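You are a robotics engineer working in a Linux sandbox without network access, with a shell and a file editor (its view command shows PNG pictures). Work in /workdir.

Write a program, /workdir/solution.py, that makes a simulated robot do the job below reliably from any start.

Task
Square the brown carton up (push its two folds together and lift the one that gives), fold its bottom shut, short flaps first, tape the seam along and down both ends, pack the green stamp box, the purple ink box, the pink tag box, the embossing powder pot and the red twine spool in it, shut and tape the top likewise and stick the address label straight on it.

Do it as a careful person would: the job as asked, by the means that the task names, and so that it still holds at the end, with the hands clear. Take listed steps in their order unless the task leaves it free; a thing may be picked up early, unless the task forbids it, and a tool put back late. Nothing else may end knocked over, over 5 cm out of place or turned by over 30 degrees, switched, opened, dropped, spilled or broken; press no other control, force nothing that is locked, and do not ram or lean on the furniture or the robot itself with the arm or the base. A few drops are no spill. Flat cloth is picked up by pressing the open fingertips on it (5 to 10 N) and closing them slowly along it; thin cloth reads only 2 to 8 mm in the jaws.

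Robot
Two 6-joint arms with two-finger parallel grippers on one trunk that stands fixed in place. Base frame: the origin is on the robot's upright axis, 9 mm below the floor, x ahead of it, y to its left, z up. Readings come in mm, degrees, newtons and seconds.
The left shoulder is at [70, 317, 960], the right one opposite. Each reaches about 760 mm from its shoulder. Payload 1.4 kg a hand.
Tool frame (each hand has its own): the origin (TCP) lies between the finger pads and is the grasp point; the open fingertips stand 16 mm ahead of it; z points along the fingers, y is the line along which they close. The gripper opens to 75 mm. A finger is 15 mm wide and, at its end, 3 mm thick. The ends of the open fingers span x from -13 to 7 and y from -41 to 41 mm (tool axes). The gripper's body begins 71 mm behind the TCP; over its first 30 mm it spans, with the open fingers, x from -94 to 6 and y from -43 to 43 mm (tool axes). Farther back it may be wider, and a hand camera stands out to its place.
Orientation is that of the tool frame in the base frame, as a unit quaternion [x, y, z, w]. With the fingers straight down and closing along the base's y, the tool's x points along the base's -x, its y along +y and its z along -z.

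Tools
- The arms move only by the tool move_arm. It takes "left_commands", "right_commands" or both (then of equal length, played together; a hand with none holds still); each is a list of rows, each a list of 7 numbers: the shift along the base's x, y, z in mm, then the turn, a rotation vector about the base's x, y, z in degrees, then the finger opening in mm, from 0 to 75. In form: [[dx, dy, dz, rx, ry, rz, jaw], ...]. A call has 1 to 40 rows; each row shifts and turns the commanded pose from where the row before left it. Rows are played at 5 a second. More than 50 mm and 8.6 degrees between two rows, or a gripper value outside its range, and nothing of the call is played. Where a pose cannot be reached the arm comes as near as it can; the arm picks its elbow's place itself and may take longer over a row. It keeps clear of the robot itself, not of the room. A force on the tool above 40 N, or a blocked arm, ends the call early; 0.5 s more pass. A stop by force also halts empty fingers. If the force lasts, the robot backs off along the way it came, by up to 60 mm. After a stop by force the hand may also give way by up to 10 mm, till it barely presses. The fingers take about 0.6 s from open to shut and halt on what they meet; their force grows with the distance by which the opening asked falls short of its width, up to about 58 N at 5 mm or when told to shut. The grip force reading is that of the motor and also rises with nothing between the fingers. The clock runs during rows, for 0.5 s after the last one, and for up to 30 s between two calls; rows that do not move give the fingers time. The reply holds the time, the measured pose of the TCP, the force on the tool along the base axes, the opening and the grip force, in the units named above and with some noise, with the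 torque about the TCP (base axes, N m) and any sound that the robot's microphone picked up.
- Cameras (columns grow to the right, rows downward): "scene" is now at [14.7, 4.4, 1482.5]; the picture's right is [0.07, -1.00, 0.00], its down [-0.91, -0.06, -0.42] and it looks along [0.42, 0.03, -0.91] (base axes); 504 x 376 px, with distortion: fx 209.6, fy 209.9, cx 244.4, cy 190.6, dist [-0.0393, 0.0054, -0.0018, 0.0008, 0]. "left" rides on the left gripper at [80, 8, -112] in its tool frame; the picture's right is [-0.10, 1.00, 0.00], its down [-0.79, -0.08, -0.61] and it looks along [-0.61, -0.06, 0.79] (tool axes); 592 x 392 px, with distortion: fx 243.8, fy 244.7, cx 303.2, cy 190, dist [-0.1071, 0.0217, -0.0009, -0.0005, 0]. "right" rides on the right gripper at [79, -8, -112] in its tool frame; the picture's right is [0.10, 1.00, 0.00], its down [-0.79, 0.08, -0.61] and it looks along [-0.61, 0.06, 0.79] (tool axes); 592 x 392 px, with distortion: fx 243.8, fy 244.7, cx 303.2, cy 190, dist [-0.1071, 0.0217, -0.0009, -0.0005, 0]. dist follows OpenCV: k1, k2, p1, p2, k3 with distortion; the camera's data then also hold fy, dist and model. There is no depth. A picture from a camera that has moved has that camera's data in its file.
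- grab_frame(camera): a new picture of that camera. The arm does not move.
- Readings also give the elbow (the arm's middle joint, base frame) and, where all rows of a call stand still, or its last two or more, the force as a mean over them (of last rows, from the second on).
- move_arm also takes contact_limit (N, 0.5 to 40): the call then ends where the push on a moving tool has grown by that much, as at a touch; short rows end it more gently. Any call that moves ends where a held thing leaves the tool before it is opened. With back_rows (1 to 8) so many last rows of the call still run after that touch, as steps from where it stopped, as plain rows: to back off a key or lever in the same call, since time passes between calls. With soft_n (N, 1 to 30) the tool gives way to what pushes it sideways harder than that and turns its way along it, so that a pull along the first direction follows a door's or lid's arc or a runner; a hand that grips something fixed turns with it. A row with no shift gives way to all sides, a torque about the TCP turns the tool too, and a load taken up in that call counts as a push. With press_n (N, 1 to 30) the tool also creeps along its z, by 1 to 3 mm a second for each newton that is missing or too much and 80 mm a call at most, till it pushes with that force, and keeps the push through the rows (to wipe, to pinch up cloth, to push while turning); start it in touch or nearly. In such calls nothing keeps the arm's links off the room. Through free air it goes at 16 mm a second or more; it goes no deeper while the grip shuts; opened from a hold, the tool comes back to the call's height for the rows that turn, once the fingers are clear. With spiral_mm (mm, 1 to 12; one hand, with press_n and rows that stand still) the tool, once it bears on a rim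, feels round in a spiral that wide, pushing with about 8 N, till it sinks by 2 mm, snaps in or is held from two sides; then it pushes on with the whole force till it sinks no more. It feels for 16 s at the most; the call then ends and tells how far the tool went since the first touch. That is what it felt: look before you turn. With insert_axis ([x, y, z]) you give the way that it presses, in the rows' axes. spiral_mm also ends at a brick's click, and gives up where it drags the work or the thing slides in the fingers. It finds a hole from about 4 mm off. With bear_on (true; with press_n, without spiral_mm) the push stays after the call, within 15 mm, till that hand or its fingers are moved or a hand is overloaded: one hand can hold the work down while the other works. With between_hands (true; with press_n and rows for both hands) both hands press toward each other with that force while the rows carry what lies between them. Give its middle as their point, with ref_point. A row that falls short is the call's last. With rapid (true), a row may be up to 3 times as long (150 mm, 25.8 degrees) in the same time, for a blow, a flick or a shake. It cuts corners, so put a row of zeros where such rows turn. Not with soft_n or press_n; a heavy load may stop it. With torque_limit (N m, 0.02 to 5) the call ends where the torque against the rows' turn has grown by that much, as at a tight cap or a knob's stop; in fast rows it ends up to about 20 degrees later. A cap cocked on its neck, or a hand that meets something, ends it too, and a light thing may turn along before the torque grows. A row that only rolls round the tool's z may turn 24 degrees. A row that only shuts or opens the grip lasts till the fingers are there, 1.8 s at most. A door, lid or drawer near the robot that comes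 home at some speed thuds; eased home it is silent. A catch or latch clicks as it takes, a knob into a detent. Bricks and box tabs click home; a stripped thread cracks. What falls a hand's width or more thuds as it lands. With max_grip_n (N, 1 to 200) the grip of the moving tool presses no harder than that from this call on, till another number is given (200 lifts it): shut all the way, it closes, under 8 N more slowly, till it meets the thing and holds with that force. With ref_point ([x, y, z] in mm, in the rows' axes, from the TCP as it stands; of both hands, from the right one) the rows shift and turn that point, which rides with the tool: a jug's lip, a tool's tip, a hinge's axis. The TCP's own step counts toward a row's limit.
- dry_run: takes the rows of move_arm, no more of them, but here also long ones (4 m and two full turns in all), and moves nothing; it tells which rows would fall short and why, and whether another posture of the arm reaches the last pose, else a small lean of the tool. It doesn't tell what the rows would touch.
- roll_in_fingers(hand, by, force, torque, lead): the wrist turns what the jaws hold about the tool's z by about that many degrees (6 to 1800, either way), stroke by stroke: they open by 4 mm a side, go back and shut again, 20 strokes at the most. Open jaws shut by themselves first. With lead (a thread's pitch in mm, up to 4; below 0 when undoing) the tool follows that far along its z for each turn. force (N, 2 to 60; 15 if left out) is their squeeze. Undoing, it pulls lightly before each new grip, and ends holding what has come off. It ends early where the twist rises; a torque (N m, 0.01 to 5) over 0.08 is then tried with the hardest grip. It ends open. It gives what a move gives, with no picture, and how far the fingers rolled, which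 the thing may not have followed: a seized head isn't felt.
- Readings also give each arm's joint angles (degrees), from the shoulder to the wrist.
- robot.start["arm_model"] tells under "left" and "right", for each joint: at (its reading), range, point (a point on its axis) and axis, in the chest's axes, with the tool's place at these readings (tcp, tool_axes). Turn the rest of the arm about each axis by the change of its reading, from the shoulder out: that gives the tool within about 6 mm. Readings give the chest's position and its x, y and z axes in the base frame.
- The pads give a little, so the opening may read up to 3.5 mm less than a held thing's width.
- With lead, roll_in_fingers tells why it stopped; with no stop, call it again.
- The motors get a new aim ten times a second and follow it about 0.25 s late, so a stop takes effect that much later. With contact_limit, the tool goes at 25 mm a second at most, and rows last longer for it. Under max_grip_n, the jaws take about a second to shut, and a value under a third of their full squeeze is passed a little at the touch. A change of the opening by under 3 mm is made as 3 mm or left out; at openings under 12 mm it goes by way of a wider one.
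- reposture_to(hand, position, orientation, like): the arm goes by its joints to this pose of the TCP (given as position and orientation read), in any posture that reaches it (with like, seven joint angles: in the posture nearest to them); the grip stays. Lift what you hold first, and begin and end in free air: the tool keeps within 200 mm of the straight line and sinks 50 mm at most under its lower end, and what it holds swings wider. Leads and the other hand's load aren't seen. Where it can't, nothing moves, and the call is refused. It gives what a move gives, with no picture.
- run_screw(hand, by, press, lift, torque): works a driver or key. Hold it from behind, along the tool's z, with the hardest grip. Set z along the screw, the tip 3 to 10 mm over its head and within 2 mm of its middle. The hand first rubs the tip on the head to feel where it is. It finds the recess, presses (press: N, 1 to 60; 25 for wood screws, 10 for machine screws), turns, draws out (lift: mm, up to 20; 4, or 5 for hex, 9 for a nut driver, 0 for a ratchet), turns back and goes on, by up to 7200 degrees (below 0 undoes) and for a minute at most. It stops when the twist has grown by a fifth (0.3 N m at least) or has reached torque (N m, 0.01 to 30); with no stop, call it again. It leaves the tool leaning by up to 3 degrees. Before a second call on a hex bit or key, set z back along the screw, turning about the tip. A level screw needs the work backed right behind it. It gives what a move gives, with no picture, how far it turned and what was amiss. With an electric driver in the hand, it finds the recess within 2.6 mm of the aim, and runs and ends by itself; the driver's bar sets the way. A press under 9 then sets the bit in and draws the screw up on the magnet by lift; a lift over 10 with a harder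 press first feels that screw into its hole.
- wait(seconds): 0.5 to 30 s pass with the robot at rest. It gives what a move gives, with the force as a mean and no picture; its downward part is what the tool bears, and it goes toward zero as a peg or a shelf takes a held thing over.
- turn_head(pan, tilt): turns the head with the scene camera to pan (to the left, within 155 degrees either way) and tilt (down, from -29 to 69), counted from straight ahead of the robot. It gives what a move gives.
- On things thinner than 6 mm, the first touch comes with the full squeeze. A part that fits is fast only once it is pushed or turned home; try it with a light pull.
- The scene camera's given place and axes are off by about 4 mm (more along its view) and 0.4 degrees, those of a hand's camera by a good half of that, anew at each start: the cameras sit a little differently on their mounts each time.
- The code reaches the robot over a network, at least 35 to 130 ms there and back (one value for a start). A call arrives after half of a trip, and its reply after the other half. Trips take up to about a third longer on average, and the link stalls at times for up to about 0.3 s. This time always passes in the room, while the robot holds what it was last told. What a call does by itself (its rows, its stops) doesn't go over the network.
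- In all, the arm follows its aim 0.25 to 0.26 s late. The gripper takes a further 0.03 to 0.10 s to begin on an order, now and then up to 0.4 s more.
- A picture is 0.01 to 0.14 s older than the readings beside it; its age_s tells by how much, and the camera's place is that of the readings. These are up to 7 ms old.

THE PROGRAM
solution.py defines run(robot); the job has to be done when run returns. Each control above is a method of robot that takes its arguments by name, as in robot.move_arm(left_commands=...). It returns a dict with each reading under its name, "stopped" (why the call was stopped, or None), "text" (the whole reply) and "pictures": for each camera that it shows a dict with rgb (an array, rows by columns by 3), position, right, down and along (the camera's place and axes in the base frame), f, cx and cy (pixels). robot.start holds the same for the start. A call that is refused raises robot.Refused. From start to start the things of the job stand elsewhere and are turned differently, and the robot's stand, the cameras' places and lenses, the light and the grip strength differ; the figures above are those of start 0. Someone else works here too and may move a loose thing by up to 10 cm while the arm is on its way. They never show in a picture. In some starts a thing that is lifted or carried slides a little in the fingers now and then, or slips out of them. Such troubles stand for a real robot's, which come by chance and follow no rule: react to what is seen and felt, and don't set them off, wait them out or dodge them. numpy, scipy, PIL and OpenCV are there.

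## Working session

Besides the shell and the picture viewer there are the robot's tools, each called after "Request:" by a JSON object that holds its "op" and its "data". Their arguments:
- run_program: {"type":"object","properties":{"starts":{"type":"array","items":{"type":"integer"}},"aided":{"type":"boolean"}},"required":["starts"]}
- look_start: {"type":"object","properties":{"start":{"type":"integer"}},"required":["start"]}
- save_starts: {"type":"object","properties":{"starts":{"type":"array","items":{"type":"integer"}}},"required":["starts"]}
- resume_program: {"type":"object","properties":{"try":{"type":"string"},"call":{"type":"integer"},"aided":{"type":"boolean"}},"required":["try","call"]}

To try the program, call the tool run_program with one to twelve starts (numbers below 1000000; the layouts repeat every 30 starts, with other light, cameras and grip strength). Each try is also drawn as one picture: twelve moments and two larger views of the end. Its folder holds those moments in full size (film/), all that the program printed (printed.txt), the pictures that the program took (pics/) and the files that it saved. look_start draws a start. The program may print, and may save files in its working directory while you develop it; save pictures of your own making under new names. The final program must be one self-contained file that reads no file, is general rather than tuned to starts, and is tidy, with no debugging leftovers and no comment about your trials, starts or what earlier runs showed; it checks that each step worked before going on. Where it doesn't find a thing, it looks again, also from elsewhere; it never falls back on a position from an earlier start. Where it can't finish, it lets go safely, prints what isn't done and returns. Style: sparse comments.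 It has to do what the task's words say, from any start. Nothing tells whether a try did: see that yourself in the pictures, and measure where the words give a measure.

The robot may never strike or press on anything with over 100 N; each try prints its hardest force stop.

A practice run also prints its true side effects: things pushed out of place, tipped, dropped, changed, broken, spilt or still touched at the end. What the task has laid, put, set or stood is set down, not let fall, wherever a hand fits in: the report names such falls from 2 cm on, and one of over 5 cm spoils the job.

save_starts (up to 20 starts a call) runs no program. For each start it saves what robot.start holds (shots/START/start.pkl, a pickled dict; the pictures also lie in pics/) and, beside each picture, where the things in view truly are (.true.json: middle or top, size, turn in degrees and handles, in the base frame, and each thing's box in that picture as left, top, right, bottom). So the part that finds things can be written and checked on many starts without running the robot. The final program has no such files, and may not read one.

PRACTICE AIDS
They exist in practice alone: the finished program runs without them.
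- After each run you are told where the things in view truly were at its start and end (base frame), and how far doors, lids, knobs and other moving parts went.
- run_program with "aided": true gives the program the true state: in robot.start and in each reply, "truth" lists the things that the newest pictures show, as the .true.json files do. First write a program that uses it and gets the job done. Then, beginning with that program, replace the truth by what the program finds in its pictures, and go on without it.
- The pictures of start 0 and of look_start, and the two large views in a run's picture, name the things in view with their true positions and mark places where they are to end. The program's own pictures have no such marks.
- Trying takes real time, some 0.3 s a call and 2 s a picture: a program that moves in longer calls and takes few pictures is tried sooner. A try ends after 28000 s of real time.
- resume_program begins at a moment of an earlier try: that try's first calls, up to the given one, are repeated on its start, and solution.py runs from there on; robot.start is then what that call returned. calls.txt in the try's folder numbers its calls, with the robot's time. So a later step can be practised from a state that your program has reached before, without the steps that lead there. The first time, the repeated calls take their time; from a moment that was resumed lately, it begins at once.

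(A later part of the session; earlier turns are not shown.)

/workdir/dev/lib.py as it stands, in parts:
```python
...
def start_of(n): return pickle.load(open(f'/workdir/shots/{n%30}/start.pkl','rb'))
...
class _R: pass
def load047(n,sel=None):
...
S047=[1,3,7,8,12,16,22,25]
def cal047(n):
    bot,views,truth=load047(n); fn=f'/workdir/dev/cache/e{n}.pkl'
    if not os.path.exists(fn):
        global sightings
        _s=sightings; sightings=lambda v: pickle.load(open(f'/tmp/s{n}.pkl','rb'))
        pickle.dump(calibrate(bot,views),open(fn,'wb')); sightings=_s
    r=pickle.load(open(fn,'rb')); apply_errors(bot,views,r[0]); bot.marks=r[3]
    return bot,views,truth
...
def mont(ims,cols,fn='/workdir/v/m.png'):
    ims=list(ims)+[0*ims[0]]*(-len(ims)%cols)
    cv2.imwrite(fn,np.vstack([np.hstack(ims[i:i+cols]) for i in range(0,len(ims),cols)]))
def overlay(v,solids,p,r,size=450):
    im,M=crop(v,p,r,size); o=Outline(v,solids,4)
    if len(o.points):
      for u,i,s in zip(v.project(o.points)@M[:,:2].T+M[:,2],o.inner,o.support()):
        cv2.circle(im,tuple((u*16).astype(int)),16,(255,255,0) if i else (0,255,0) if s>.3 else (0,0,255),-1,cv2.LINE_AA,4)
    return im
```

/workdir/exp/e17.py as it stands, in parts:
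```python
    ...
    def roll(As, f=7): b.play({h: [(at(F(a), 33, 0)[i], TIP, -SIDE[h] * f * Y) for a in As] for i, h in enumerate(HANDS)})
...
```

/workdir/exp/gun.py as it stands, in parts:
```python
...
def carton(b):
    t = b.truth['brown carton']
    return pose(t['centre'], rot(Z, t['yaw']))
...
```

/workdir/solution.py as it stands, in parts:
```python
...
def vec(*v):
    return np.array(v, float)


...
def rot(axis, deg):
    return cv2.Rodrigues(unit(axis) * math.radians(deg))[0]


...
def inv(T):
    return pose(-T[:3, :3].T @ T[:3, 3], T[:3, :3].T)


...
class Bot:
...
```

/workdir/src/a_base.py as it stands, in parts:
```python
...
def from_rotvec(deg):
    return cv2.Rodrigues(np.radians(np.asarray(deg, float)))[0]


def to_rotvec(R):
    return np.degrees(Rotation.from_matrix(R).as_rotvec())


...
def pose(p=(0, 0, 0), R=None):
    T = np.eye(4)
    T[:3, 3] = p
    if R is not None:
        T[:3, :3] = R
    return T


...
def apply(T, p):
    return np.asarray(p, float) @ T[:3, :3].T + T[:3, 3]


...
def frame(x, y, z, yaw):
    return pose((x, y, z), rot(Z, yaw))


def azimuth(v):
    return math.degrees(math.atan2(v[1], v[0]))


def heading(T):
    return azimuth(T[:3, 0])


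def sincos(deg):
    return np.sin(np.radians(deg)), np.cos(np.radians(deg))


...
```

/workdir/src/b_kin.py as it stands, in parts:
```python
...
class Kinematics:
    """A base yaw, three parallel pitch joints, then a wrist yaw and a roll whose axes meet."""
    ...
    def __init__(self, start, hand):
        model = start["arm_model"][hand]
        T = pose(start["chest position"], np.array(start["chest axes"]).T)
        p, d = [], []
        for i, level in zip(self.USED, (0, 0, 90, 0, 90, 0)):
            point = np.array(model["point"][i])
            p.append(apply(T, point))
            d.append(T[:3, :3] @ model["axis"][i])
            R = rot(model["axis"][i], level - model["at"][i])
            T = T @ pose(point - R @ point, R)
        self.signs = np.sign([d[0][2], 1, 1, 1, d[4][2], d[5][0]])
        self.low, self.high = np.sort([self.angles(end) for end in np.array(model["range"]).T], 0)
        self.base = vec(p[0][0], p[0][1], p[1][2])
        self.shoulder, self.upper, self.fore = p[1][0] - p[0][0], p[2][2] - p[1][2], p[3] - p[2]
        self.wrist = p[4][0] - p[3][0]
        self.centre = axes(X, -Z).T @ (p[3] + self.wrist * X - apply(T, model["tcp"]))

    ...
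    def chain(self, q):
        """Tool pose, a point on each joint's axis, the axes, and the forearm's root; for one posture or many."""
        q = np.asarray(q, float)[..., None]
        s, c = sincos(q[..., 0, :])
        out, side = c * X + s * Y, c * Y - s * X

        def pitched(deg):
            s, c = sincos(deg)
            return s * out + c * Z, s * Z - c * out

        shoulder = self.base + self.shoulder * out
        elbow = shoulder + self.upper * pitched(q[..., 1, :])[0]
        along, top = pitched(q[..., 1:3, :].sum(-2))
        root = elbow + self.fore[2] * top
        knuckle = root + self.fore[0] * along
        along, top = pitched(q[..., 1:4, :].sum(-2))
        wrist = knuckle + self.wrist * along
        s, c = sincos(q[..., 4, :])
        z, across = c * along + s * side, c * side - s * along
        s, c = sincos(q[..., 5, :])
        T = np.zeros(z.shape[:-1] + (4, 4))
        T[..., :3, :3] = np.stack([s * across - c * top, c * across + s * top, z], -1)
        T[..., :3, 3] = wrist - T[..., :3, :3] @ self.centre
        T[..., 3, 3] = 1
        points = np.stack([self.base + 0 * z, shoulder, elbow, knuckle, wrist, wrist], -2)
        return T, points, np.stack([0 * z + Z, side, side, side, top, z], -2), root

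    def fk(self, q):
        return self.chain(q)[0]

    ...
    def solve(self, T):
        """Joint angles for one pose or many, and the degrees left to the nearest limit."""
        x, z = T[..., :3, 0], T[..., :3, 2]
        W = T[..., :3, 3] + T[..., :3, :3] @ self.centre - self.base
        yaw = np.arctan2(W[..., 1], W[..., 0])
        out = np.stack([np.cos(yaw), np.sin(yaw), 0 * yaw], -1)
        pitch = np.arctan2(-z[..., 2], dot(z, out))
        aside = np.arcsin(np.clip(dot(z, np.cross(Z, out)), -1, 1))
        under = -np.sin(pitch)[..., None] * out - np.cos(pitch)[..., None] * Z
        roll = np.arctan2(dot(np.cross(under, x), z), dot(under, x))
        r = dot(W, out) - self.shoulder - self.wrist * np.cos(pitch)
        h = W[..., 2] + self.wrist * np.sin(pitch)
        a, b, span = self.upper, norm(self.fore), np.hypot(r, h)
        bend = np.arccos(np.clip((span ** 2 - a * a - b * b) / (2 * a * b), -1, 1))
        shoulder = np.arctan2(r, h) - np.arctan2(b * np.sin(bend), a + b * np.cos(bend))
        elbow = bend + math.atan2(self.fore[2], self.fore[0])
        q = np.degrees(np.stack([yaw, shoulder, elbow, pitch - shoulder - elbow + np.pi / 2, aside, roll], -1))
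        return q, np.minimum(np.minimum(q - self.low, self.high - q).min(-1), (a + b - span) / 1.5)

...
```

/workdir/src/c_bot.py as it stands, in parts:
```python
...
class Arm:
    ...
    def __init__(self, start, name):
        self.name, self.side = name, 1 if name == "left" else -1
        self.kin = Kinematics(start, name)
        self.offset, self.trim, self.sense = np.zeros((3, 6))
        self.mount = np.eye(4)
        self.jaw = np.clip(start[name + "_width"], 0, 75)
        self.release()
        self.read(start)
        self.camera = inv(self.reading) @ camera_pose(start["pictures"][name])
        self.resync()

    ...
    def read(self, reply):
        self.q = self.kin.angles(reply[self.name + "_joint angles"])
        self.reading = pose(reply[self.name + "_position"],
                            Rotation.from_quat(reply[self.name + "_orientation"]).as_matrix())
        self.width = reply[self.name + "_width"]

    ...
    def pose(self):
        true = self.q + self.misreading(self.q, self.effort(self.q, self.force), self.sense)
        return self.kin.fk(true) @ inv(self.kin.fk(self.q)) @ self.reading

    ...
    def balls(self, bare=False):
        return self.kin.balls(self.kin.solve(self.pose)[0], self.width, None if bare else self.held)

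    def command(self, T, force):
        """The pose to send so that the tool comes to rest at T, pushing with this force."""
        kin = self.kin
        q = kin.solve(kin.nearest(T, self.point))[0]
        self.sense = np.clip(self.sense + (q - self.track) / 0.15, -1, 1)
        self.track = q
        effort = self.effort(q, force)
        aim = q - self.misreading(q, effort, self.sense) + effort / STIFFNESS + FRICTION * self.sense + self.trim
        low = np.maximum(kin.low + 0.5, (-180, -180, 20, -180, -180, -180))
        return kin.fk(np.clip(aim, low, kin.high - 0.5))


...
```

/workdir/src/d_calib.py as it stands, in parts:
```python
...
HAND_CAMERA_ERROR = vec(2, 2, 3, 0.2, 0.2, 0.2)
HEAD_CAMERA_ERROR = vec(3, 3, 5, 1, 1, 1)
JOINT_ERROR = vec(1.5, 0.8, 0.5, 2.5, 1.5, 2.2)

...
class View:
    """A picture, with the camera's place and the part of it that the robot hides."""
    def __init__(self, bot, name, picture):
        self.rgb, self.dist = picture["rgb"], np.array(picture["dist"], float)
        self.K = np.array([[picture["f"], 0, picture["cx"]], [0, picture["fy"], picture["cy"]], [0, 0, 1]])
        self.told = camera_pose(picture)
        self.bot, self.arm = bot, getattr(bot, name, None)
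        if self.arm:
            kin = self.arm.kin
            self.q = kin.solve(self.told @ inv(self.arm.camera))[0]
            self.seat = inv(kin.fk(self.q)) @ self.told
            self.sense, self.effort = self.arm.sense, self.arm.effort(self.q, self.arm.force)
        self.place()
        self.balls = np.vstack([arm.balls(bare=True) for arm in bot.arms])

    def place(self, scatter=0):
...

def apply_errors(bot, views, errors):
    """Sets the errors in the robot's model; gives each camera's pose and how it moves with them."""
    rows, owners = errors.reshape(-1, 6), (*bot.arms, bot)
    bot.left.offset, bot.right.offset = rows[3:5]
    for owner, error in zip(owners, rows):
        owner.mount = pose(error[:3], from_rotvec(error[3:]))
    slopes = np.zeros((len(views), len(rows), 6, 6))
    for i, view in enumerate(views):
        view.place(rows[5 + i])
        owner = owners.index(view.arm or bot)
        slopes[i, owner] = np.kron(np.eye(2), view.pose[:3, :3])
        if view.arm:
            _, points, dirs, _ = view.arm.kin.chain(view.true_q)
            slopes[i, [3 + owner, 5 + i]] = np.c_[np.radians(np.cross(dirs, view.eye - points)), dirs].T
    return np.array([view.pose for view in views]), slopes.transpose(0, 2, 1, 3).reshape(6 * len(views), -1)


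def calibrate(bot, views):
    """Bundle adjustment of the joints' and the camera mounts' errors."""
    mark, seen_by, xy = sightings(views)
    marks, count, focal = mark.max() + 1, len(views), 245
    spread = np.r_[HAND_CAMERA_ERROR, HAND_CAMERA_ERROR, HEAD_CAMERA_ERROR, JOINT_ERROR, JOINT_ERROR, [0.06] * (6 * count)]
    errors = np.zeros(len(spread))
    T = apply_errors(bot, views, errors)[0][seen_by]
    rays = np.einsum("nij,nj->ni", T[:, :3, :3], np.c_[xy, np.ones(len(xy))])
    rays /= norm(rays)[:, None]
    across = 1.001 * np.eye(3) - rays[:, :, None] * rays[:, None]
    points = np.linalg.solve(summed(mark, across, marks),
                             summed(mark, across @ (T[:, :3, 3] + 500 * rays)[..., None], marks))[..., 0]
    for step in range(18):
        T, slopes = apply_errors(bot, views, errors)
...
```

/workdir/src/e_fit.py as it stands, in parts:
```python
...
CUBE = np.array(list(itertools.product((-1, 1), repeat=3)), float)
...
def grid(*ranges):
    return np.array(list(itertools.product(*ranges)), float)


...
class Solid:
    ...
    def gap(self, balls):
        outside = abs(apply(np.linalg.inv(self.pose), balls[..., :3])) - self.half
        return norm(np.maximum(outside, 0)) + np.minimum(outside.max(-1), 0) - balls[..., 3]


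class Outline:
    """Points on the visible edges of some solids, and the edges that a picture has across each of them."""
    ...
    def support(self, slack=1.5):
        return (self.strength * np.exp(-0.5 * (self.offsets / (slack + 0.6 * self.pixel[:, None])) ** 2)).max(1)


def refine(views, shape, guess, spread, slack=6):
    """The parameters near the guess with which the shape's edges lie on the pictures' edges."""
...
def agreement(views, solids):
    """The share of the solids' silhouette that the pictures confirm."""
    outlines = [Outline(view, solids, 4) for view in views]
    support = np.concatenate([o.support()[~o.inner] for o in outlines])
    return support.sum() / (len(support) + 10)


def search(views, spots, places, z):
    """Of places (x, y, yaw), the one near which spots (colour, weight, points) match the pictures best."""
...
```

View /workdir/v/m.png

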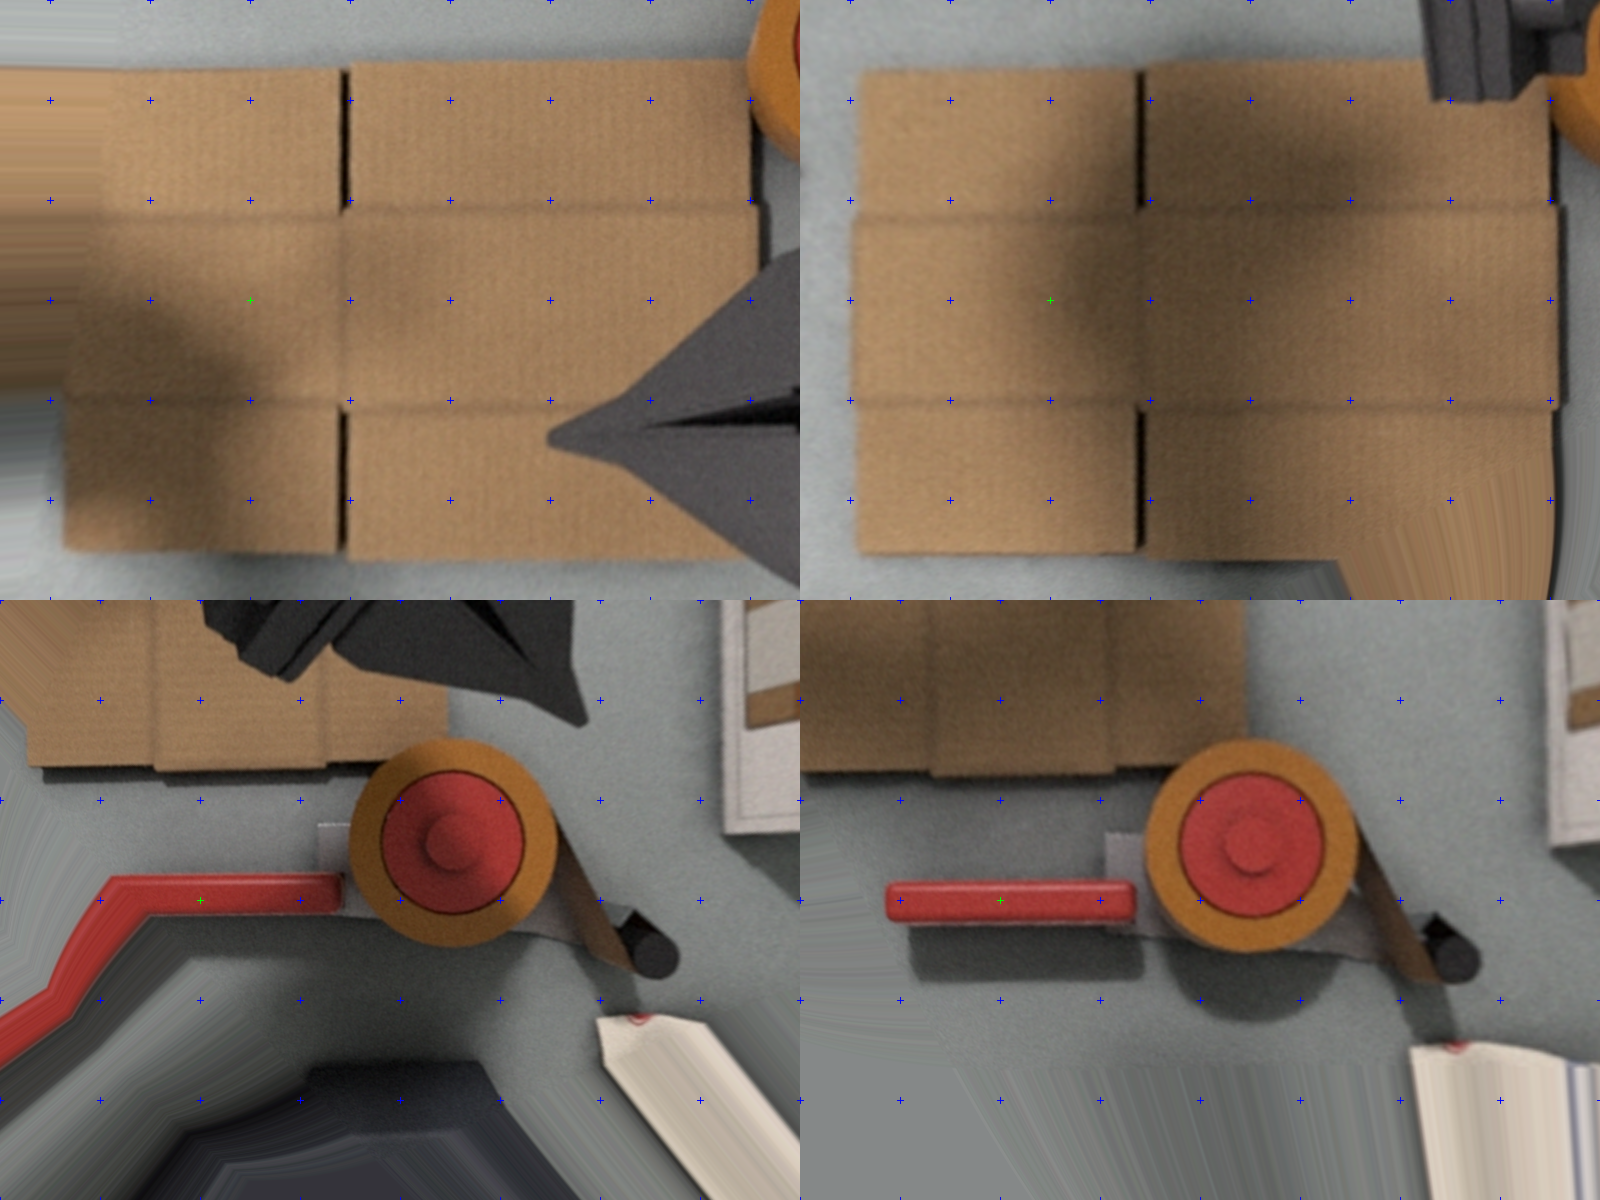

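```bash
cd /workdir && cat > src/f_things.py <<'EOF'
# ---------------------------------------------------------------- the things

BOARD, FLAP, HALF_LENGTH, HALF_WIDTH, HALF_HEIGHT = 3.2, 76, 106.6, 76.6, 50.5


def flat_shape(T):
    """The flat carton about its middle on the table; the fold that gives is at +x."""
    lift = rot(Y, -2)
    panels = (T @ pose((-75, 0, 1.6)), 210), (T @ pose((105, 0, 4.2), lift), 150), \
             (T @ pose((-105, 0, 7.5), lift), 150), (T @ pose((75, 0, 10.1)), 210)
    return [Solid(P, (0, 0, 0), size) for P, length in panels
            for size in ((length, 101, BOARD), (length - 4, 253 if length > 200 else 246, BOARD))]


def gun_shape(T):
    """About the middle of the handle; x toward the roller, y toward the roll."""
    return [Solid(T, (5, 0, 0), (130, 21, 35), "red"), Solid(T, (129, 26, 0), (110, 110, 48), "amber", DRUM),
            Solid(T, (129, 26, 0), (75, 75, 50), "red", DRUM), Solid(T, (234.5, -32.5, 0), (24, 24, 52), "dark", DRUM),
            Solid(T, (150, -3, -27), (190, 50, 3), None)]


EOF
cat > dev/t7.py <<'EOF'
exec(open('/workdir/dev/lib.py').read())
for n in S047:
    bot,views,truth=cal047(n)
    t=truth['brown carton']; g=truth['red tape gun']; zt=g['foot_top_z'][0]
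    c=(vec(*t['centre'])+truth['brown carton back wall']['centre'])/2; c0=vec(c[0],c[1],zt,t['yaw']); g0=vec(*g['handles'][0],g['yaw'])
    def sc(v): T=frame(*v[:4]); T[:3,:3]*=1+v[4]/100; return T
    hv=[v for v in views if v.arm]
    a=refine(hv,lambda v:flat_shape(sc(v)),(*c0,0),(10,10,10,3,2))
    print(n,'all',a-(*c0,0),end=' ')
    for nm,vs in (('L',[v for v in hv if v.arm.side>0]),('R',[v for v in hv if v.arm.side<0])):
        print(nm,refine(vs,lambda v:flat_shape(sc(v)),a,(10,10,10,3,2),3)-a,end=' ')
    print('S',refine(views[:1],lambda v:flat_shape(sc(v)),a,(10,10,0,3,2),3)-a,end=' ')
    b=refine(hv,lambda v:gun_shape(frame(*v)),g0+(a[:4]-c0),(10,10,10,3)); print('gun',b-g0,'S',refine(views[:1],lambda v:gun_shape(frame(*v)),b,(10,10,0,3),3)-b,zt)
EOF
time OMP_NUM_THREADS=1 python3 dev/t7.py
```

```text
1 all [-8.6  6.6 -4.3  0.4  0.2] L [-0.2  0.1  0.3  0.   0. ] R [ 0.3 -0.2 -0.2 -0.1 -0.2] S [ 1.6  2.2  0.   0.5 -0.4] gun [-0.9  6.4 -5.7  0.8] S [-0.   0.8 -0.   0.1] 732.0
3 all [-5.5  1.8 -5.8  0.1  0.3] L [ 0.2  0.2  0.2  0.  -0.1] R [-0.2 -0.1 -0.1 -0.1  0.1] S [-1.7  1.   0.  -0.4 -0.2] gun [-1.2  1.5 -7.6  0.3] S [-0.   0.8 -0.   0.1] 742.0
7 all [-21.   17.1  -5.6   2.1  -0.1] L [-0.4  0.5  0.7 -0.   0.2] R [-0.4 -0.9  0.1 -0.1 -0.4] S [-2.  -0.5  0.  -0.4  0. ] gun [-5.3 16.3 -8.2  1.8] S [ 0.9  0.1 -0.   0.2] 731.0
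8 all [-9.2  2.6 -3.6  0.  -0. ] L [ 0.3  0.8  0.9  0.2 -0.4] R [-0.7  0.3 -0.9 -0.3  0.6] S [-1.1  1.7  0.  -0.1 -0.1] gun [-5.9  1.8 -4.2  0.7] S [ 0.3 -0.2 -0.   0.4] 735.0
12 all [ -2.5 -11.5 -10.1  -1.3   0.1] L [-0.2 -0.2  0.1  0.1  0.3] R [ 0.2  1.3 -1.6 -0.2  0.2] S [ 0.7  0.9  0.   0.5 -0.3] gun [ -5.5  -9.2 -12.4  -1. ] S [-0.3 -1.1 -0.   0.3] 746.0
16 all [-13.2  -7.4  -6.1  -0.7   0.7] L [ 0.4  1.4  0.1  0.  -0.4] R [-0.3 -0.7  1.   0.  -0.2] S [ 1.5  0.2  0.   0.5 -0.3] gun [-16.6  -6.5  -4.7  -0.5] S [ 1.5  1.6 -0.   0.1] 747.0
22 all [ 14.3 -14.6  -5.   -1.5   0.1] L [ 0.1  0.   0.2  0.1 -0.1] R [ 0.   0.3 -0.5 -0.2  0.1] S [ 2.1 -0.1  0.  -0.2 -0.8] gun [  5.7 -12.3  -6.2  -2. ] S [-0.  -0.3 -0.   0.3] 749.0
25 all [ -6.4 -10.6  -5.3  -1.3   0. ] L [ 0.3 -0.   0.1  0.1  0. ] R [-0.8  0.1 -0.2 -0.4 -0.1] S [-1.9 -0.   0.  -0.5  0.6] gun [-12.   -9.   -8.6  -1.3] S [-0.2 -1.2 -0.   0.2] 745.0
real	0m35.107s
user	0m31.916s
sys	0m0.643s
```

```bash
cd /workdir && cat >> src/f_things.py <<'EOF'
def label_shape(T):
    """About the label's middle; the end that stands over the feeder is at -x."""
    return [Solid(T, (0, 0, 0), (114, 76, 0.4), "white"), Solid(T, (26, 0, -38.5), (118, 120, 75), None)]


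def tray_shape(T):
    return [Solid(T, (0, 0, 5), (170, 280, 10))]


def box_shape(size, colour):
    return lambda T: [Solid(T, (0, 0, size[2] / 2), size, colour + " white")]


EOF
cat > dev/t7.py <<'EOF'
exec(open('/workdir/dev/lib.py').read())
np.set_printoptions(precision=2)
def free(v): return frame(*v[:4])@pose(R=from_rotvec((v[4],v[5],0)))
for n in S047:
    bot,views,truth=cal047(n)
    t=truth['brown carton']; g=truth['red tape gun']; zt=g['foot_top_z'][0]
    c=(vec(*t['centre'])+truth['brown carton back wall']['centre'])/2; c0=vec(c[0],c[1],zt,t['yaw']); g0=vec(*g['handles'][0],g['yaw'])
    hv=[v for v in views if v.arm]
    a=refine(hv,lambda v:flat_shape(free(v)),(*c0,0,0),(10,10,10,3,2,2),10); a=refine(hv,lambda v:flat_shape(free(v)),a,(10,10,10,3,2,2),3)
    D=frame(*a[:4])@inv(frame(*c0)); A=[c0[:3]]; B=[a[:3]]
    def f(shape,p,yaw):
        b=refine(hv,lambda v:shape(frame(*v)),(*apply(D,p),yaw+heading(D)),(10,10,10,3)); A.append(vec(*p)); B.append(b[:3])
    f(gun_shape,g0[:3],g0[3])
    t=truth['address label']; f(label_shape,t['centre'],t['yaw']+90)
    for nm in ('green stamp box','purple ink box','pink tag box'):
        t=truth[nm]; f(box_shape(t['size'],nm.split()[0]),(*t['centre'][:2],t['foot_top_z'][0]),t['yaw'])
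    A,B=np.array(A),np.array(B); R=Rotation.align_vectors(B-B.mean(0),A-A.mean(0))[0]; tt=B.mean(0)-R.apply(A.mean(0))
    nrm=free(a)[:3,2]
    print(n,'carton tilt',np.degrees(np.cross(Z,nrm))[:2],'rigid',np.degrees(R.as_rotvec()),R.apply([0,0,960])+tt-[0,0,960],'scene rot',to_rotvec(views[0].pose[:3,:3]@views[0].told[:3,:3].T),views[0].eye-views[0].told[:3,3],'zres',(B-R.apply(A)-tt)[:,2].round(1),'xy',abs((B-R.apply(A)-tt)[:,:2]).max(1).round(1))
EOF
time OMP_NUM_THREADS=1 python3 dev/t7.py
```

```text
1 carton tilt [-0.09  0.85] rigid [0.14 0.43 0.96] [-3.   -2.23 -0.84] scene rot [0.25 0.28 0.81] [-2.22 -1.01  8.11] zres [ 0.6 -1.   0.5 -0.4 -0.3  0.5] xy [0.7 0.9 0.7 0.5 0.2 0.9]
3 carton tilt [-0.09  0.93] rigid [0.05 0.53 0.26] [-1.66 -0.41 -2.05] scene rot [-0.09  0.57  0.38] [ 8.    0.03 -0.3 ] zres [ 1.3 -1.3  0.4 -0.2  0.2 -0.3] xy [0.9 0.9 0.6 0.3 0.8 0.8]
7 carton tilt [-0.02  0.66] rigid [0.22 0.63 2.16] [-6.61 -1.61 -1.26] scene rot [0.03 0.91 2.42] [ 2.03 -1.43  4.1 ] zres [ 0.4 -1.6  1.3 -1.   0.6  0.4] xy [1.5 1.6 0.9 0.7 0.2 2.5]
8 carton tilt [0.13 0.77] rigid [0.09 0.23 0.38] [-7.19 -1.06 -2.2 ] scene rot [-0.02  0.25  0.47] [ 1.63 -0.42 -3.98] zres [ 0.7 -0.4  0.  -0.4 -0.1  0.1] xy [0.8 0.5 0.5 0.3 0.3 0.3]
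12 carton tilt [-0.38  1.4 ] rigid [ 0.27  0.12 -1.13] [-2.49 -1.52 -9.48] scene rot [-0.08  1.1  -0.96] [1.46 0.42 8.92] zres [ 0.8 -1.2  0.7  0.6  0.3 -1.2] xy [1.  0.8 0.1 0.5 0.6 0.3]
16 carton tilt [-0.15  0.97] rigid [ 0.01  0.54 -1.03] [-7.36  0.66 -1.01] scene rot [-0.45  1.28 -1.03] [-5.9   1.88  4.73] zres [ 1.1 -0.9  0.6 -0.8 -0.3  0.3] xy [0.6 2.  3.  1.6 1.2 1.8]
22 carton tilt [0.02 0.39] rigid [ 0.    0.17 -1.62] [11.81  0.01 -3.91] scene rot [ 0.14  0.22 -1.41] [ 5.84  0.65 -0.82] zres [ 0.5 -1.   0.7 -0.5 -0.1  0.3] xy [0.7 0.6 1.3 0.4 0.5 1.4]
25 carton tilt [0.07 1.19] rigid [ 0.44  0.61 -1.42] [-7.73  0.32 -1.79] scene rot [ 0.12  0.77 -1.39] [ 1.65 -0.66  2.25] zres [ 0.6 -1.   0.7  0.6 -0.2 -0.8] xy [0.7 1.  0.9 0.4 0.4 0.3]
real	0m39.478s
user	0m38.392s
sys	0m0.485s
```

```bash
cd /workdir && python3 - <<'EOF'
p='/workdir/src/d_calib.py'; s=open(p).read()
a=s.index("def apply_errors"); b=s.index("def calibrate")
s=s[:a]+'''def apply_errors(bot, views, errors):
    """Sets the errors in the robot's model; gives each camera's pose and how it moves with them."""
    rows, owners = errors.reshape(-1, 6), (*bot.arms, bot)
    for owner, error in zip(owners, rows):
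        owner.mount = pose(error[:3], from_rotvec(error[3:]))
    for arm, offset, stand in zip(bot.arms, rows[3:5], rows[5:7]):
        arm.offset, arm.kin.base, arm.kin.stand = offset, arm.told.base + stand[:3], from_rotvec(stand[3:])
    slopes = np.zeros((len(views), len(rows), 6, 6))
    for i, view in enumerate(views):
        view.place(rows[7 + i])
        owner = owners.index(view.arm or bot)
        slopes[i, owner] = np.kron(np.eye(2), view.pose[:3, :3])
        if view.arm:
            _, points, dirs, _ = view.arm.kin.chain(view.true_q)
            slopes[i, [3 + owner, 7 + i]] = np.c_[np.radians(np.cross(dirs, view.eye - points)), dirs].T
            slopes[i, 5 + owner] = np.eye(6)
            slopes[i, 5 + owner, :3, 3:] = np.radians(np.cross(np.eye(3), view.eye - points[0])).T
    return np.array([view.pose for view in views]), slopes.transpose(0, 2, 1, 3).reshape(6 * len(views), -1)


'''+s[b:]
s=s.replace("JOINT_ERROR, JOINT_ERROR, [0.06] * (6 * count)]","JOINT_ERROR, JOINT_ERROR,\n                   STAND_ERROR, STAND_ERROR, [0.06] * (6 * count)]")
s=s.replace("HEAD_CAMERA_ERROR = vec(3, 3, 5, 1, 1, 1)\nJOINT_ERROR = vec(1.5, 0.8, 0.5, 2.5, 1.5, 2.2)","HEAD_CAMERA_ERROR = vec(3, 3, 5, 0.4, 0.4, 0.4)\nJOINT_ERROR = vec(0.6, 0.6, 0.6, 2.5, 2, 2.2)\nSTAND_ERROR = vec(10, 8, 4, 0.5, 0.5, 0.01)")
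s=s.replace("            kin = self.arm.kin\n            self.q = kin.solve(self.told @ inv(self.arm.camera))[0]\n            self.seat = inv(kin.fk(self.q)) @ self.told","            self.q = self.arm.told.solve(self.told @ inv(self.arm.camera))[0]\n            self.seat = inv(self.arm.told.fk(self.q)) @ self.told")
open(p,'w').write(s)
p='/workdir/src/b_kin.py'; s=open(p).read()
s=s.replace("self.base = vec(p[0][0], p[0][1], p[1][2])","self.base, self.stand = vec(p[0][0], p[0][1], p[1][2]), np.eye(3)")
s=s.replace("        out, side = c * X + s * Y, c * Y - s * X\n","        ahead, left, up = self.stand.T\n        out, side = c * ahead + s * left, c * left - s * ahead\n").replace("return s * out + c * Z, s * Z - c * out","return s * out + c * up, s * up - c * out").replace("[0 * z + Z, side","[0 * z + up, side")
s=s.replace("""        x, z = T[..., :3, 0], T[..., :3, 2]
        W = T[..., :3, 3] + T[..., :3, :3] @ self.centre - self.base""","""        T = inv(pose(self.base, self.stand)) @ T
        x, z = T[..., :3, 0], T[..., :3, 2]
        W = T[..., :3, 3] + T[..., :3, :3] @ self.centre""")
open(p,'w').write(s)
p='/workdir/src/c_bot.py'; s=open(p).read()
s=s.replace("self.kin = Kinematics(start, name)","self.kin, self.told = Kinematics(start, name), Kinematics(start, name)").replace("inv(self.kin.fk(self.q)) @ self.reading","inv(self.told.fk(self.q)) @ self.reading").replace("return kin.fk(np.clip(aim","return self.told.fk(np.clip(aim")
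open(p,'w').write(s)
EOF
cat > dev/cal1.py <<'EOF'
exec(open('/workdir/dev/lib.py').read())
np.set_printoptions(precision=2)
for SE in (vec(10,8,4,.5,.5,.01),vec(10,8,4,.01,.01,.01)):
  STAND_ERROR=SE; E=[]
  for n in S047:
    bot,views,truth=load047(n)
    sightings=lambda v: pickle.load(open(f'/tmp/s{n}.pkl','rb'))
    e,miss,by,P,mk=calibrate(bot,views); r=e.reshape(-1,6)
    print(n,'cost %.0f pic %.0f'%(np.log1p((miss/.6)**2).sum(),((r[7:]/.06)**2).sum()),'scene',r[2],'L',r[5],'R',r[6])
    for o in (0,1): E.append(r[[o,3+o,5+o]])
  print(np.mean(E,0));print(np.std(E,0))
EOF
OMP_NUM_THREADS=2 python3 dev/cal1.py
```

```text
1 cost 6522 pic 38 scene [ 0.15 -1.87 -6.71 -0.2  -0.15  0.15] L [ 5.3   0.63 -3.87 -0.11 -0.45  0.  ] R [-4.39  0.94 -1.69 -0.07  0.04  0.  ]
3 cost 6555 pic 39 scene [-0.04 -1.56 -0.46 -0.36  0.02 -0.09] L [-4.2  -0.71 -0.89  0.   -0.32  0.  ] R [-7.68  0.18 -0.97  0.11 -0.57 -0.  ]
7 cost 6067 pic 90 scene [ 0.53 -1.13 -3.63 -0.58 -0.17 -0.08] L [12.81  2.24 -3.6   0.02 -0.92  0.  ] R [-12.43   0.7    0.51   0.02  -0.08  -0.  ]
8 cost 6289 pic 47 scene [-0.27  0.76  2.68 -0.17  0.02 -0.11] L [ 2.45  0.6   2.09 -0.01  0.37  0.  ] R [-1.61 -2.01  0.15  0.05 -0.61 -0.  ]
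12 cost 5542 pic 47 scene [ 0.01 -1.76 -6.73 -0.62  0.1   0.04] L [-4.41 -0.19 -2.45  0.07 -0.6   0.  ] R [ 4.9   0.88 -2.69 -0.   -0.46  0.  ]
16 cost 6698 pic 58 scene [-0.31  1.75 -0.76 -0.63  0.29 -0.27] L [ 2.88 -5.03  3.25  0.13 -0.22 -0.  ] R [15.87  3.42 -1.91  0.15 -0.34  0.  ]
22 cost 7165 pic 101 scene [-0.19 -1.22  0.39 -0.17  0.01  0.13] L [-12.44  -1.65   0.53  -0.17  -0.39  -0.  ] R [ 2.5  -0.05 -1.77 -0.08 -0.14  0.  ]
25 cost 5330 pic 48 scene [ 0.09 -0.28 -1.53 -0.44  0.02 -0.02] L [-7.79  1.22  2.04 -0.07 -0.24 -0.  ] R [ 8.96 -0.78 -3.1  -0.33 -0.45 -0.  ]
[[-0.14 -0.35 -0.04 -0.02  0.11  0.09]
 [-0.03  0.41 -0.1   0.44 -0.42  0.73]
 [ 0.05  0.02 -0.9  -0.02 -0.34 -0.  ]]
[[1.68 1.11 1.92 0.14 0.11 0.08]
 [0.33 0.37 0.27 2.39 1.15 2.03]
 [8.13 1.84 2.08 0.12 0.29 0.  ]]
1 cost 6527 pic 50 scene [ 0.18 -1.92 -5.96 -0.29 -0.19  0.19] L [ 5.    0.63 -2.77 -0.   -0.    0.  ] R [-4.63  1.18 -2.14  0.    0.    0.  ]
3 cost 6558 pic 40 scene [-0.06 -1.83  0.66 -0.7   0.05 -0.12] L [-6.23 -0.78 -1.25 -0.    0.    0.  ] R [-9.75 -0.   -0.1   0.   -0.   -0.  ]
7 cost 6079 pic 116 scene [ 0.44 -1.42 -2.12 -0.9  -0.15 -0.09] L [11.04  1.92 -2.87  0.   -0.01  0.  ] R [-14.28   0.59   0.32  -0.     0.    -0.  ]
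8 cost 6313 pic 75 scene [-0.01  0.84  3.06 -0.21 -0.03 -0.11] L [ 2.31  1.4   0.67 -0.    0.01 -0.  ] R [-1.6  -1.13  1.9   0.   -0.01 -0.  ]
12 cost 5543 pic 48 scene [-0.12 -2.39 -5.8  -1.09  0.12  0.02] L [-7.64 -0.4  -2.37  0.   -0.    0.  ] R [ 1.72  0.73 -2.85 -0.    0.    0.  ]
16 cost 6689 pic 59 scene [-0.63  1.5  -0.   -0.84  0.38 -0.36] L [ 1.58 -5.77  2.55 -0.    0.   -0.  ] R [14.66  2.69 -0.95  0.   -0.    0.  ]
22 cost 7167 pic 104 scene [-0.03 -1.4   1.23 -0.34 -0.06  0.2 ] L [-13.25  -1.27   1.73  -0.    -0.    -0.  ] R [ 1.62  0.47 -2.39  0.    0.    0.  ]
25 cost 5334 pic 51 scene [ 0.55 -0.84 -1.07 -0.79 -0.16  0.12] L [-10.1    2.51   2.98   0.     0.    -0.  ] R [ 6.5   0.62 -4.3  -0.   -0.   -0.  ]
[[-0.15 -0.37 -0.03 -0.02  0.11  0.09]
 [-0.03  0.38 -0.09  0.44 -0.41  0.73]
 [-1.44  0.21 -0.74 -0.   -0.   -0.  ]]
[[1.66 1.11 1.95 0.14 0.11 0.08]
 [0.33 0.31 0.28 2.39 1.15 2.02]
 [8.22 1.91 2.16 0.   0.   0.  ]]
```

```bash
cd /workdir && sed -i 's/JOINT_ERROR = vec(0.6, 0.6, 0.6,/JOINT_ERROR = vec(0.4, 0.4, 0.4,/; s/STAND_ERROR = vec(10, 8, 4,/STAND_ERROR = vec(10, 4, 3,/' src/d_calib.py && rm dev/cache/e*.pkl; cp /tmp/s[0-9]*.pkl dev/cache/; sed -i "s#/tmp/s{n}#/workdir/dev/cache/s{n}#" dev/lib.py dev/cal1.py
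cat >> src/e_fit.py <<'EOF'
def spots_of(solids, count=100, margin=6):
    """Points in the solids, which should have their colour, and points just beside them, which should not."""
    random, spots = np.random.default_rng(0), []
    for colour in dict.fromkeys(solid.colour for solid in solids if solid.colour):
        own = [solid for solid in solids if solid.colour == colour]
        inside = np.vstack([apply(s.pose, random.uniform(-1, 1, (1500, 3)) * s.half * (1 if s.form is CUBE else 0.75)) for s in own])
        inside = random.permutation(inside)
        beside = inside + 3 * margin * np.c_[(*sincos(random.uniform(0, 360, len(inside))), 0 * inside[:, 0])]
        beside = beside[np.min([solid.gap(np.c_[beside, 0 * beside[:, 0]]) for solid in own], 0) > margin]
        spots += [(colour, 1, inside[:2 * count]), (colour, -0.4, beside[:count])]
    return spots


EOF
cat >> src/f_things.py <<'EOF'
class Carton:
    """The squared carton. Its x runs along the seam; its four upper flaps are those at +x, +y, -x and -y."""

    def __init__(self, table, x, y, yaw):
        self.table, self.place, self.lift, self.skew = table, vec(x, y, yaw), 0, 0
        self.flaps, self.under, self.rolled = np.zeros(4), 0, 90

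    def body(self, values):
        x, y, yaw, lift = values[:4]
        height = HALF_WIDTH + BOARD / 2 if self.rolled else HALF_HEIGHT + (3 if self.under else FLAP)
        return frame(x, y, self.table + height + lift, yaw) @ pose(R=rot(X, self.rolled))

    def shape(self, values):
        T, skew, flaps, rest = self.body(values), rot(Z, values[4]), [], []
        for i, angle in enumerate(values[5:]):
            side = T @ pose(R=rot(Z, 90 * i))
            wall = side @ (pose(skew @ X * HALF_WIDTH) if i % 2 else pose(X * HALF_LENGTH, skew))
            width, half = (210, HALF_HEIGHT) if i % 2 else (150, HALF_HEIGHT - BOARD)
            flaps.append(Solid(wall @ pose(half * Z, rot(Y, -angle)), FLAP / 2 * Z, (BOARD, width - 4, FLAP)))
            rest.append(Solid(wall @ pose(-half * Z, rot(Y, self.under)), -FLAP / 2 * Z, (BOARD, width - 4, FLAP)))
            rest.append(Solid(wall, (0, 0, 0), (BOARD, width, 2 * half)))
        return flaps + rest

    @property
    def values(self):
        return np.r_[self.place, self.lift, self.skew, self.flaps]

    @values.setter
    def values(self, v):
        self.place, self.lift, self.skew, self.flaps = v[:3], v[3], v[4], v[5:]

    def scan_flap(self, views, i):
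        def score(angle):
            values = self.values
            values[5 + i] = angle
            outlines = [Outline(view, self.shape(values), 5, only=i) for view in views]
            return sum((o.support(2) - np.where(o.inner, 0.2, 0.4)).sum() for o in outlines) - abs(angle - self.flaps[i]) / 30

        self.flaps[i] = max(np.arange(-70, 96, 5), key=score)

    def fit(self, views, reach=60, turn=30, loose=range(4)):
        spots = spots_of(self.shape(self.values * (np.arange(9) > 3)), margin=8)
        steps = np.arange(-reach, reach + 1, 15)
        self.place = search(views, spots, self.place + grid(steps, steps, np.arange(-turn, turn + 1, 10)), 0)
        self.lift = 0
        spread = np.r_[10, 10, 5, 1, 5 if self.under == 0 else 1.5, [10 if i in loose else 1.5 for i in range(4)]]
        self.values = refine(views, self.shape, self.values, spread)
        for i in loose:
            self.scan_flap(views, i)
        self.values = refine(views, self.shape, self.values, spread, 3)
        return agreement(views, self.shape(self.values))


EOF
cat >> dev/lib.py <<'EOF'
def oldview(f,bot=[]):
    if not bot: r=_R(); r.start=start_of(9); bot.append(Bot(r))
    b=bot[0]; p=pickle.load(open(f,'rb')); v=View(b,'scene',p); v.pose=p['C']; v.eye=v.pose[:3,3]
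    v.balls=np.vstack([a.kin.balls(a.kin.solve(p['hands'][a.name])[0],20) for a in b.arms])
    v.truth={t['name'].replace('brown carton ',''):t for t in p['truth']}
    return v
EOF
cat > dev/t8.py <<'EOF'
exec(open('/workdir/dev/lib.py').read())
fs=sorted(glob.glob('runs/0[2-4]*_start9/p*_scene.pkl')); rng=np.random.default_rng(1); ims=[]; E=[]
for f in [f for f in fs if f[5:8] in ('028','030','031','033','041','043','044')][::3]:
    v=oldview(f); T=v.truth
    if 'inside' not in T or 'brown carton' not in T or abs(T['brown carton']['tilt']-90)>3: continue
    t=T['inside']; up=t['top'][2]<880; c=Carton(741,*t['top'][:2],t['yaw']); c.rolled=0; c.under=90*up
    F=frame(*t['top'],t['yaw']); known=np.zeros(4,bool)
    for k,x in T.items():
        if ('top flap' if up else 'bottom flap') in k:
            i=round(azimuth(apply(inv(F),x['pivot']))/90)%4; c.flaps[i]=x['now']; known[i]=True
    c.flaps[~known]=np.roll(c.flaps,2)[~known]
    if c.flaps.max()>100: continue
    true=c.values.copy(); c.place=c.place+rng.normal(0,(15,15,8)); shut=c.flaps[1]>80 and c.flaps[3]>80
    if not shut: c.flaps=c.flaps+rng.normal(0,10,4)
    else: c.flaps[:]=88
    t0=time.time(); a=c.fit([v],loose=() if shut else range(4)); e=c.values-true; e[5:][~known]=0; E.append(e)
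    print(f[5:8],f[17:20],'%.2f'%a,e[:5],true[5:].round(),e[5:].round(),'%.1fs'%(time.time()-t0))
    ims.append(cv2.putText(overlay(v,c.shape(c.values),vec(*t['top'])-30*Z,170,300),f[5:8]+f[17:20],(5,20),0,.6,(0,0,255),2))
mont(ims[:24],6); print(np.median(E,0),np.std(E,0))
EOF
time OMP_NUM_THREADS=1 python3 dev/t8.py | tr -s ' '
```

```text
028 067 0.24 [29.3 11.2 56.4 0.1 0.8] [-0. 0. -0. 0.] [-14. 43. 19. 11.] 0.6s
028 073 0.13 [-9.9 43.1 15.2 -0. 0.5] [70. -1. 73. -2.] [19. 3. -2. 18.] 0.5s
028 079 0.13 [ 0.9 20.7 42.7 0. 7.9] [53. -1. 53. -2.] [ 4. 98. 39. 18.] 0.5s
028 092 0.47 [51.1 -3.7 -1.4 -0.1 -0.3] [71. -1. 75. 1.] [-2. 29. -3. 80.] 0.6s
030 111 0.72 [ 4.3 -3.1 -1. -0.8 -2.9] [88. 44. 84. 1.] [-2. 22. -4. -1.] 0.6s
031 132 0.62 [ 6.2 -1.8 -0.7 -0.1 -1.5] [87. 40. 87. 44.] [-6. 22. -8. -8.] 0.6s
031 147 0.69 [ 6.1 -0.6 0.2 -1.2 -1. ] [87. 40. 87. 44.] [ 0. 45. 2. -1.] 0.6s
031 159 0.65 [ 4.7 -1.4 0.4 -1. -1. ] [87. 40. 87. 44.] [-1. 14. -1. 2.] 0.6s
033 149 0.67 [ 7.3 1.6 0.8 -0.4 -1.3] [87. 40. 87. 44.] [-36. -3. 4. -1.] 0.5s
041 206 0.59 [ 6. 0.2 -0.5 -0.5 -1.2] [90. 86. 90. 87.] [-1. 2. -2. 1.] 0.2s
041 223 0.73 [ 6.5 0.4 -0.9 -1.3 -0.8] [90. 86. 90. 87.] [-1. 2. -2. 1.] 0.2s
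041 249 0.53 [11.6 1.5 -0.8 0.9 1.1] [90. 87. 90. 87.] [-1. 1. 0. 1.] 0.2s
041 267 0.69 [ 6.3 -0.2 -0.2 -0.2 -0.6] [90. 86. 90. 87.] [-2. 1. 0. 1.] 0.2s
044 386 0.78 [ 6.7 -1.1 -1.4 0.7 0.3] [-41. -0. -64. 1.] [ 2. -6. 15. 6.] 0.6s
[ 6.3 0. -0.4 -0.1 -0.7 -1.5 8.1 -0.6 1.3] [13.9 12.3 17.7 0.6 2.4 11.4 27.2 12. 20.9]
real	0m7.230s
user	0m7.094s
sys	0m0.135s
```

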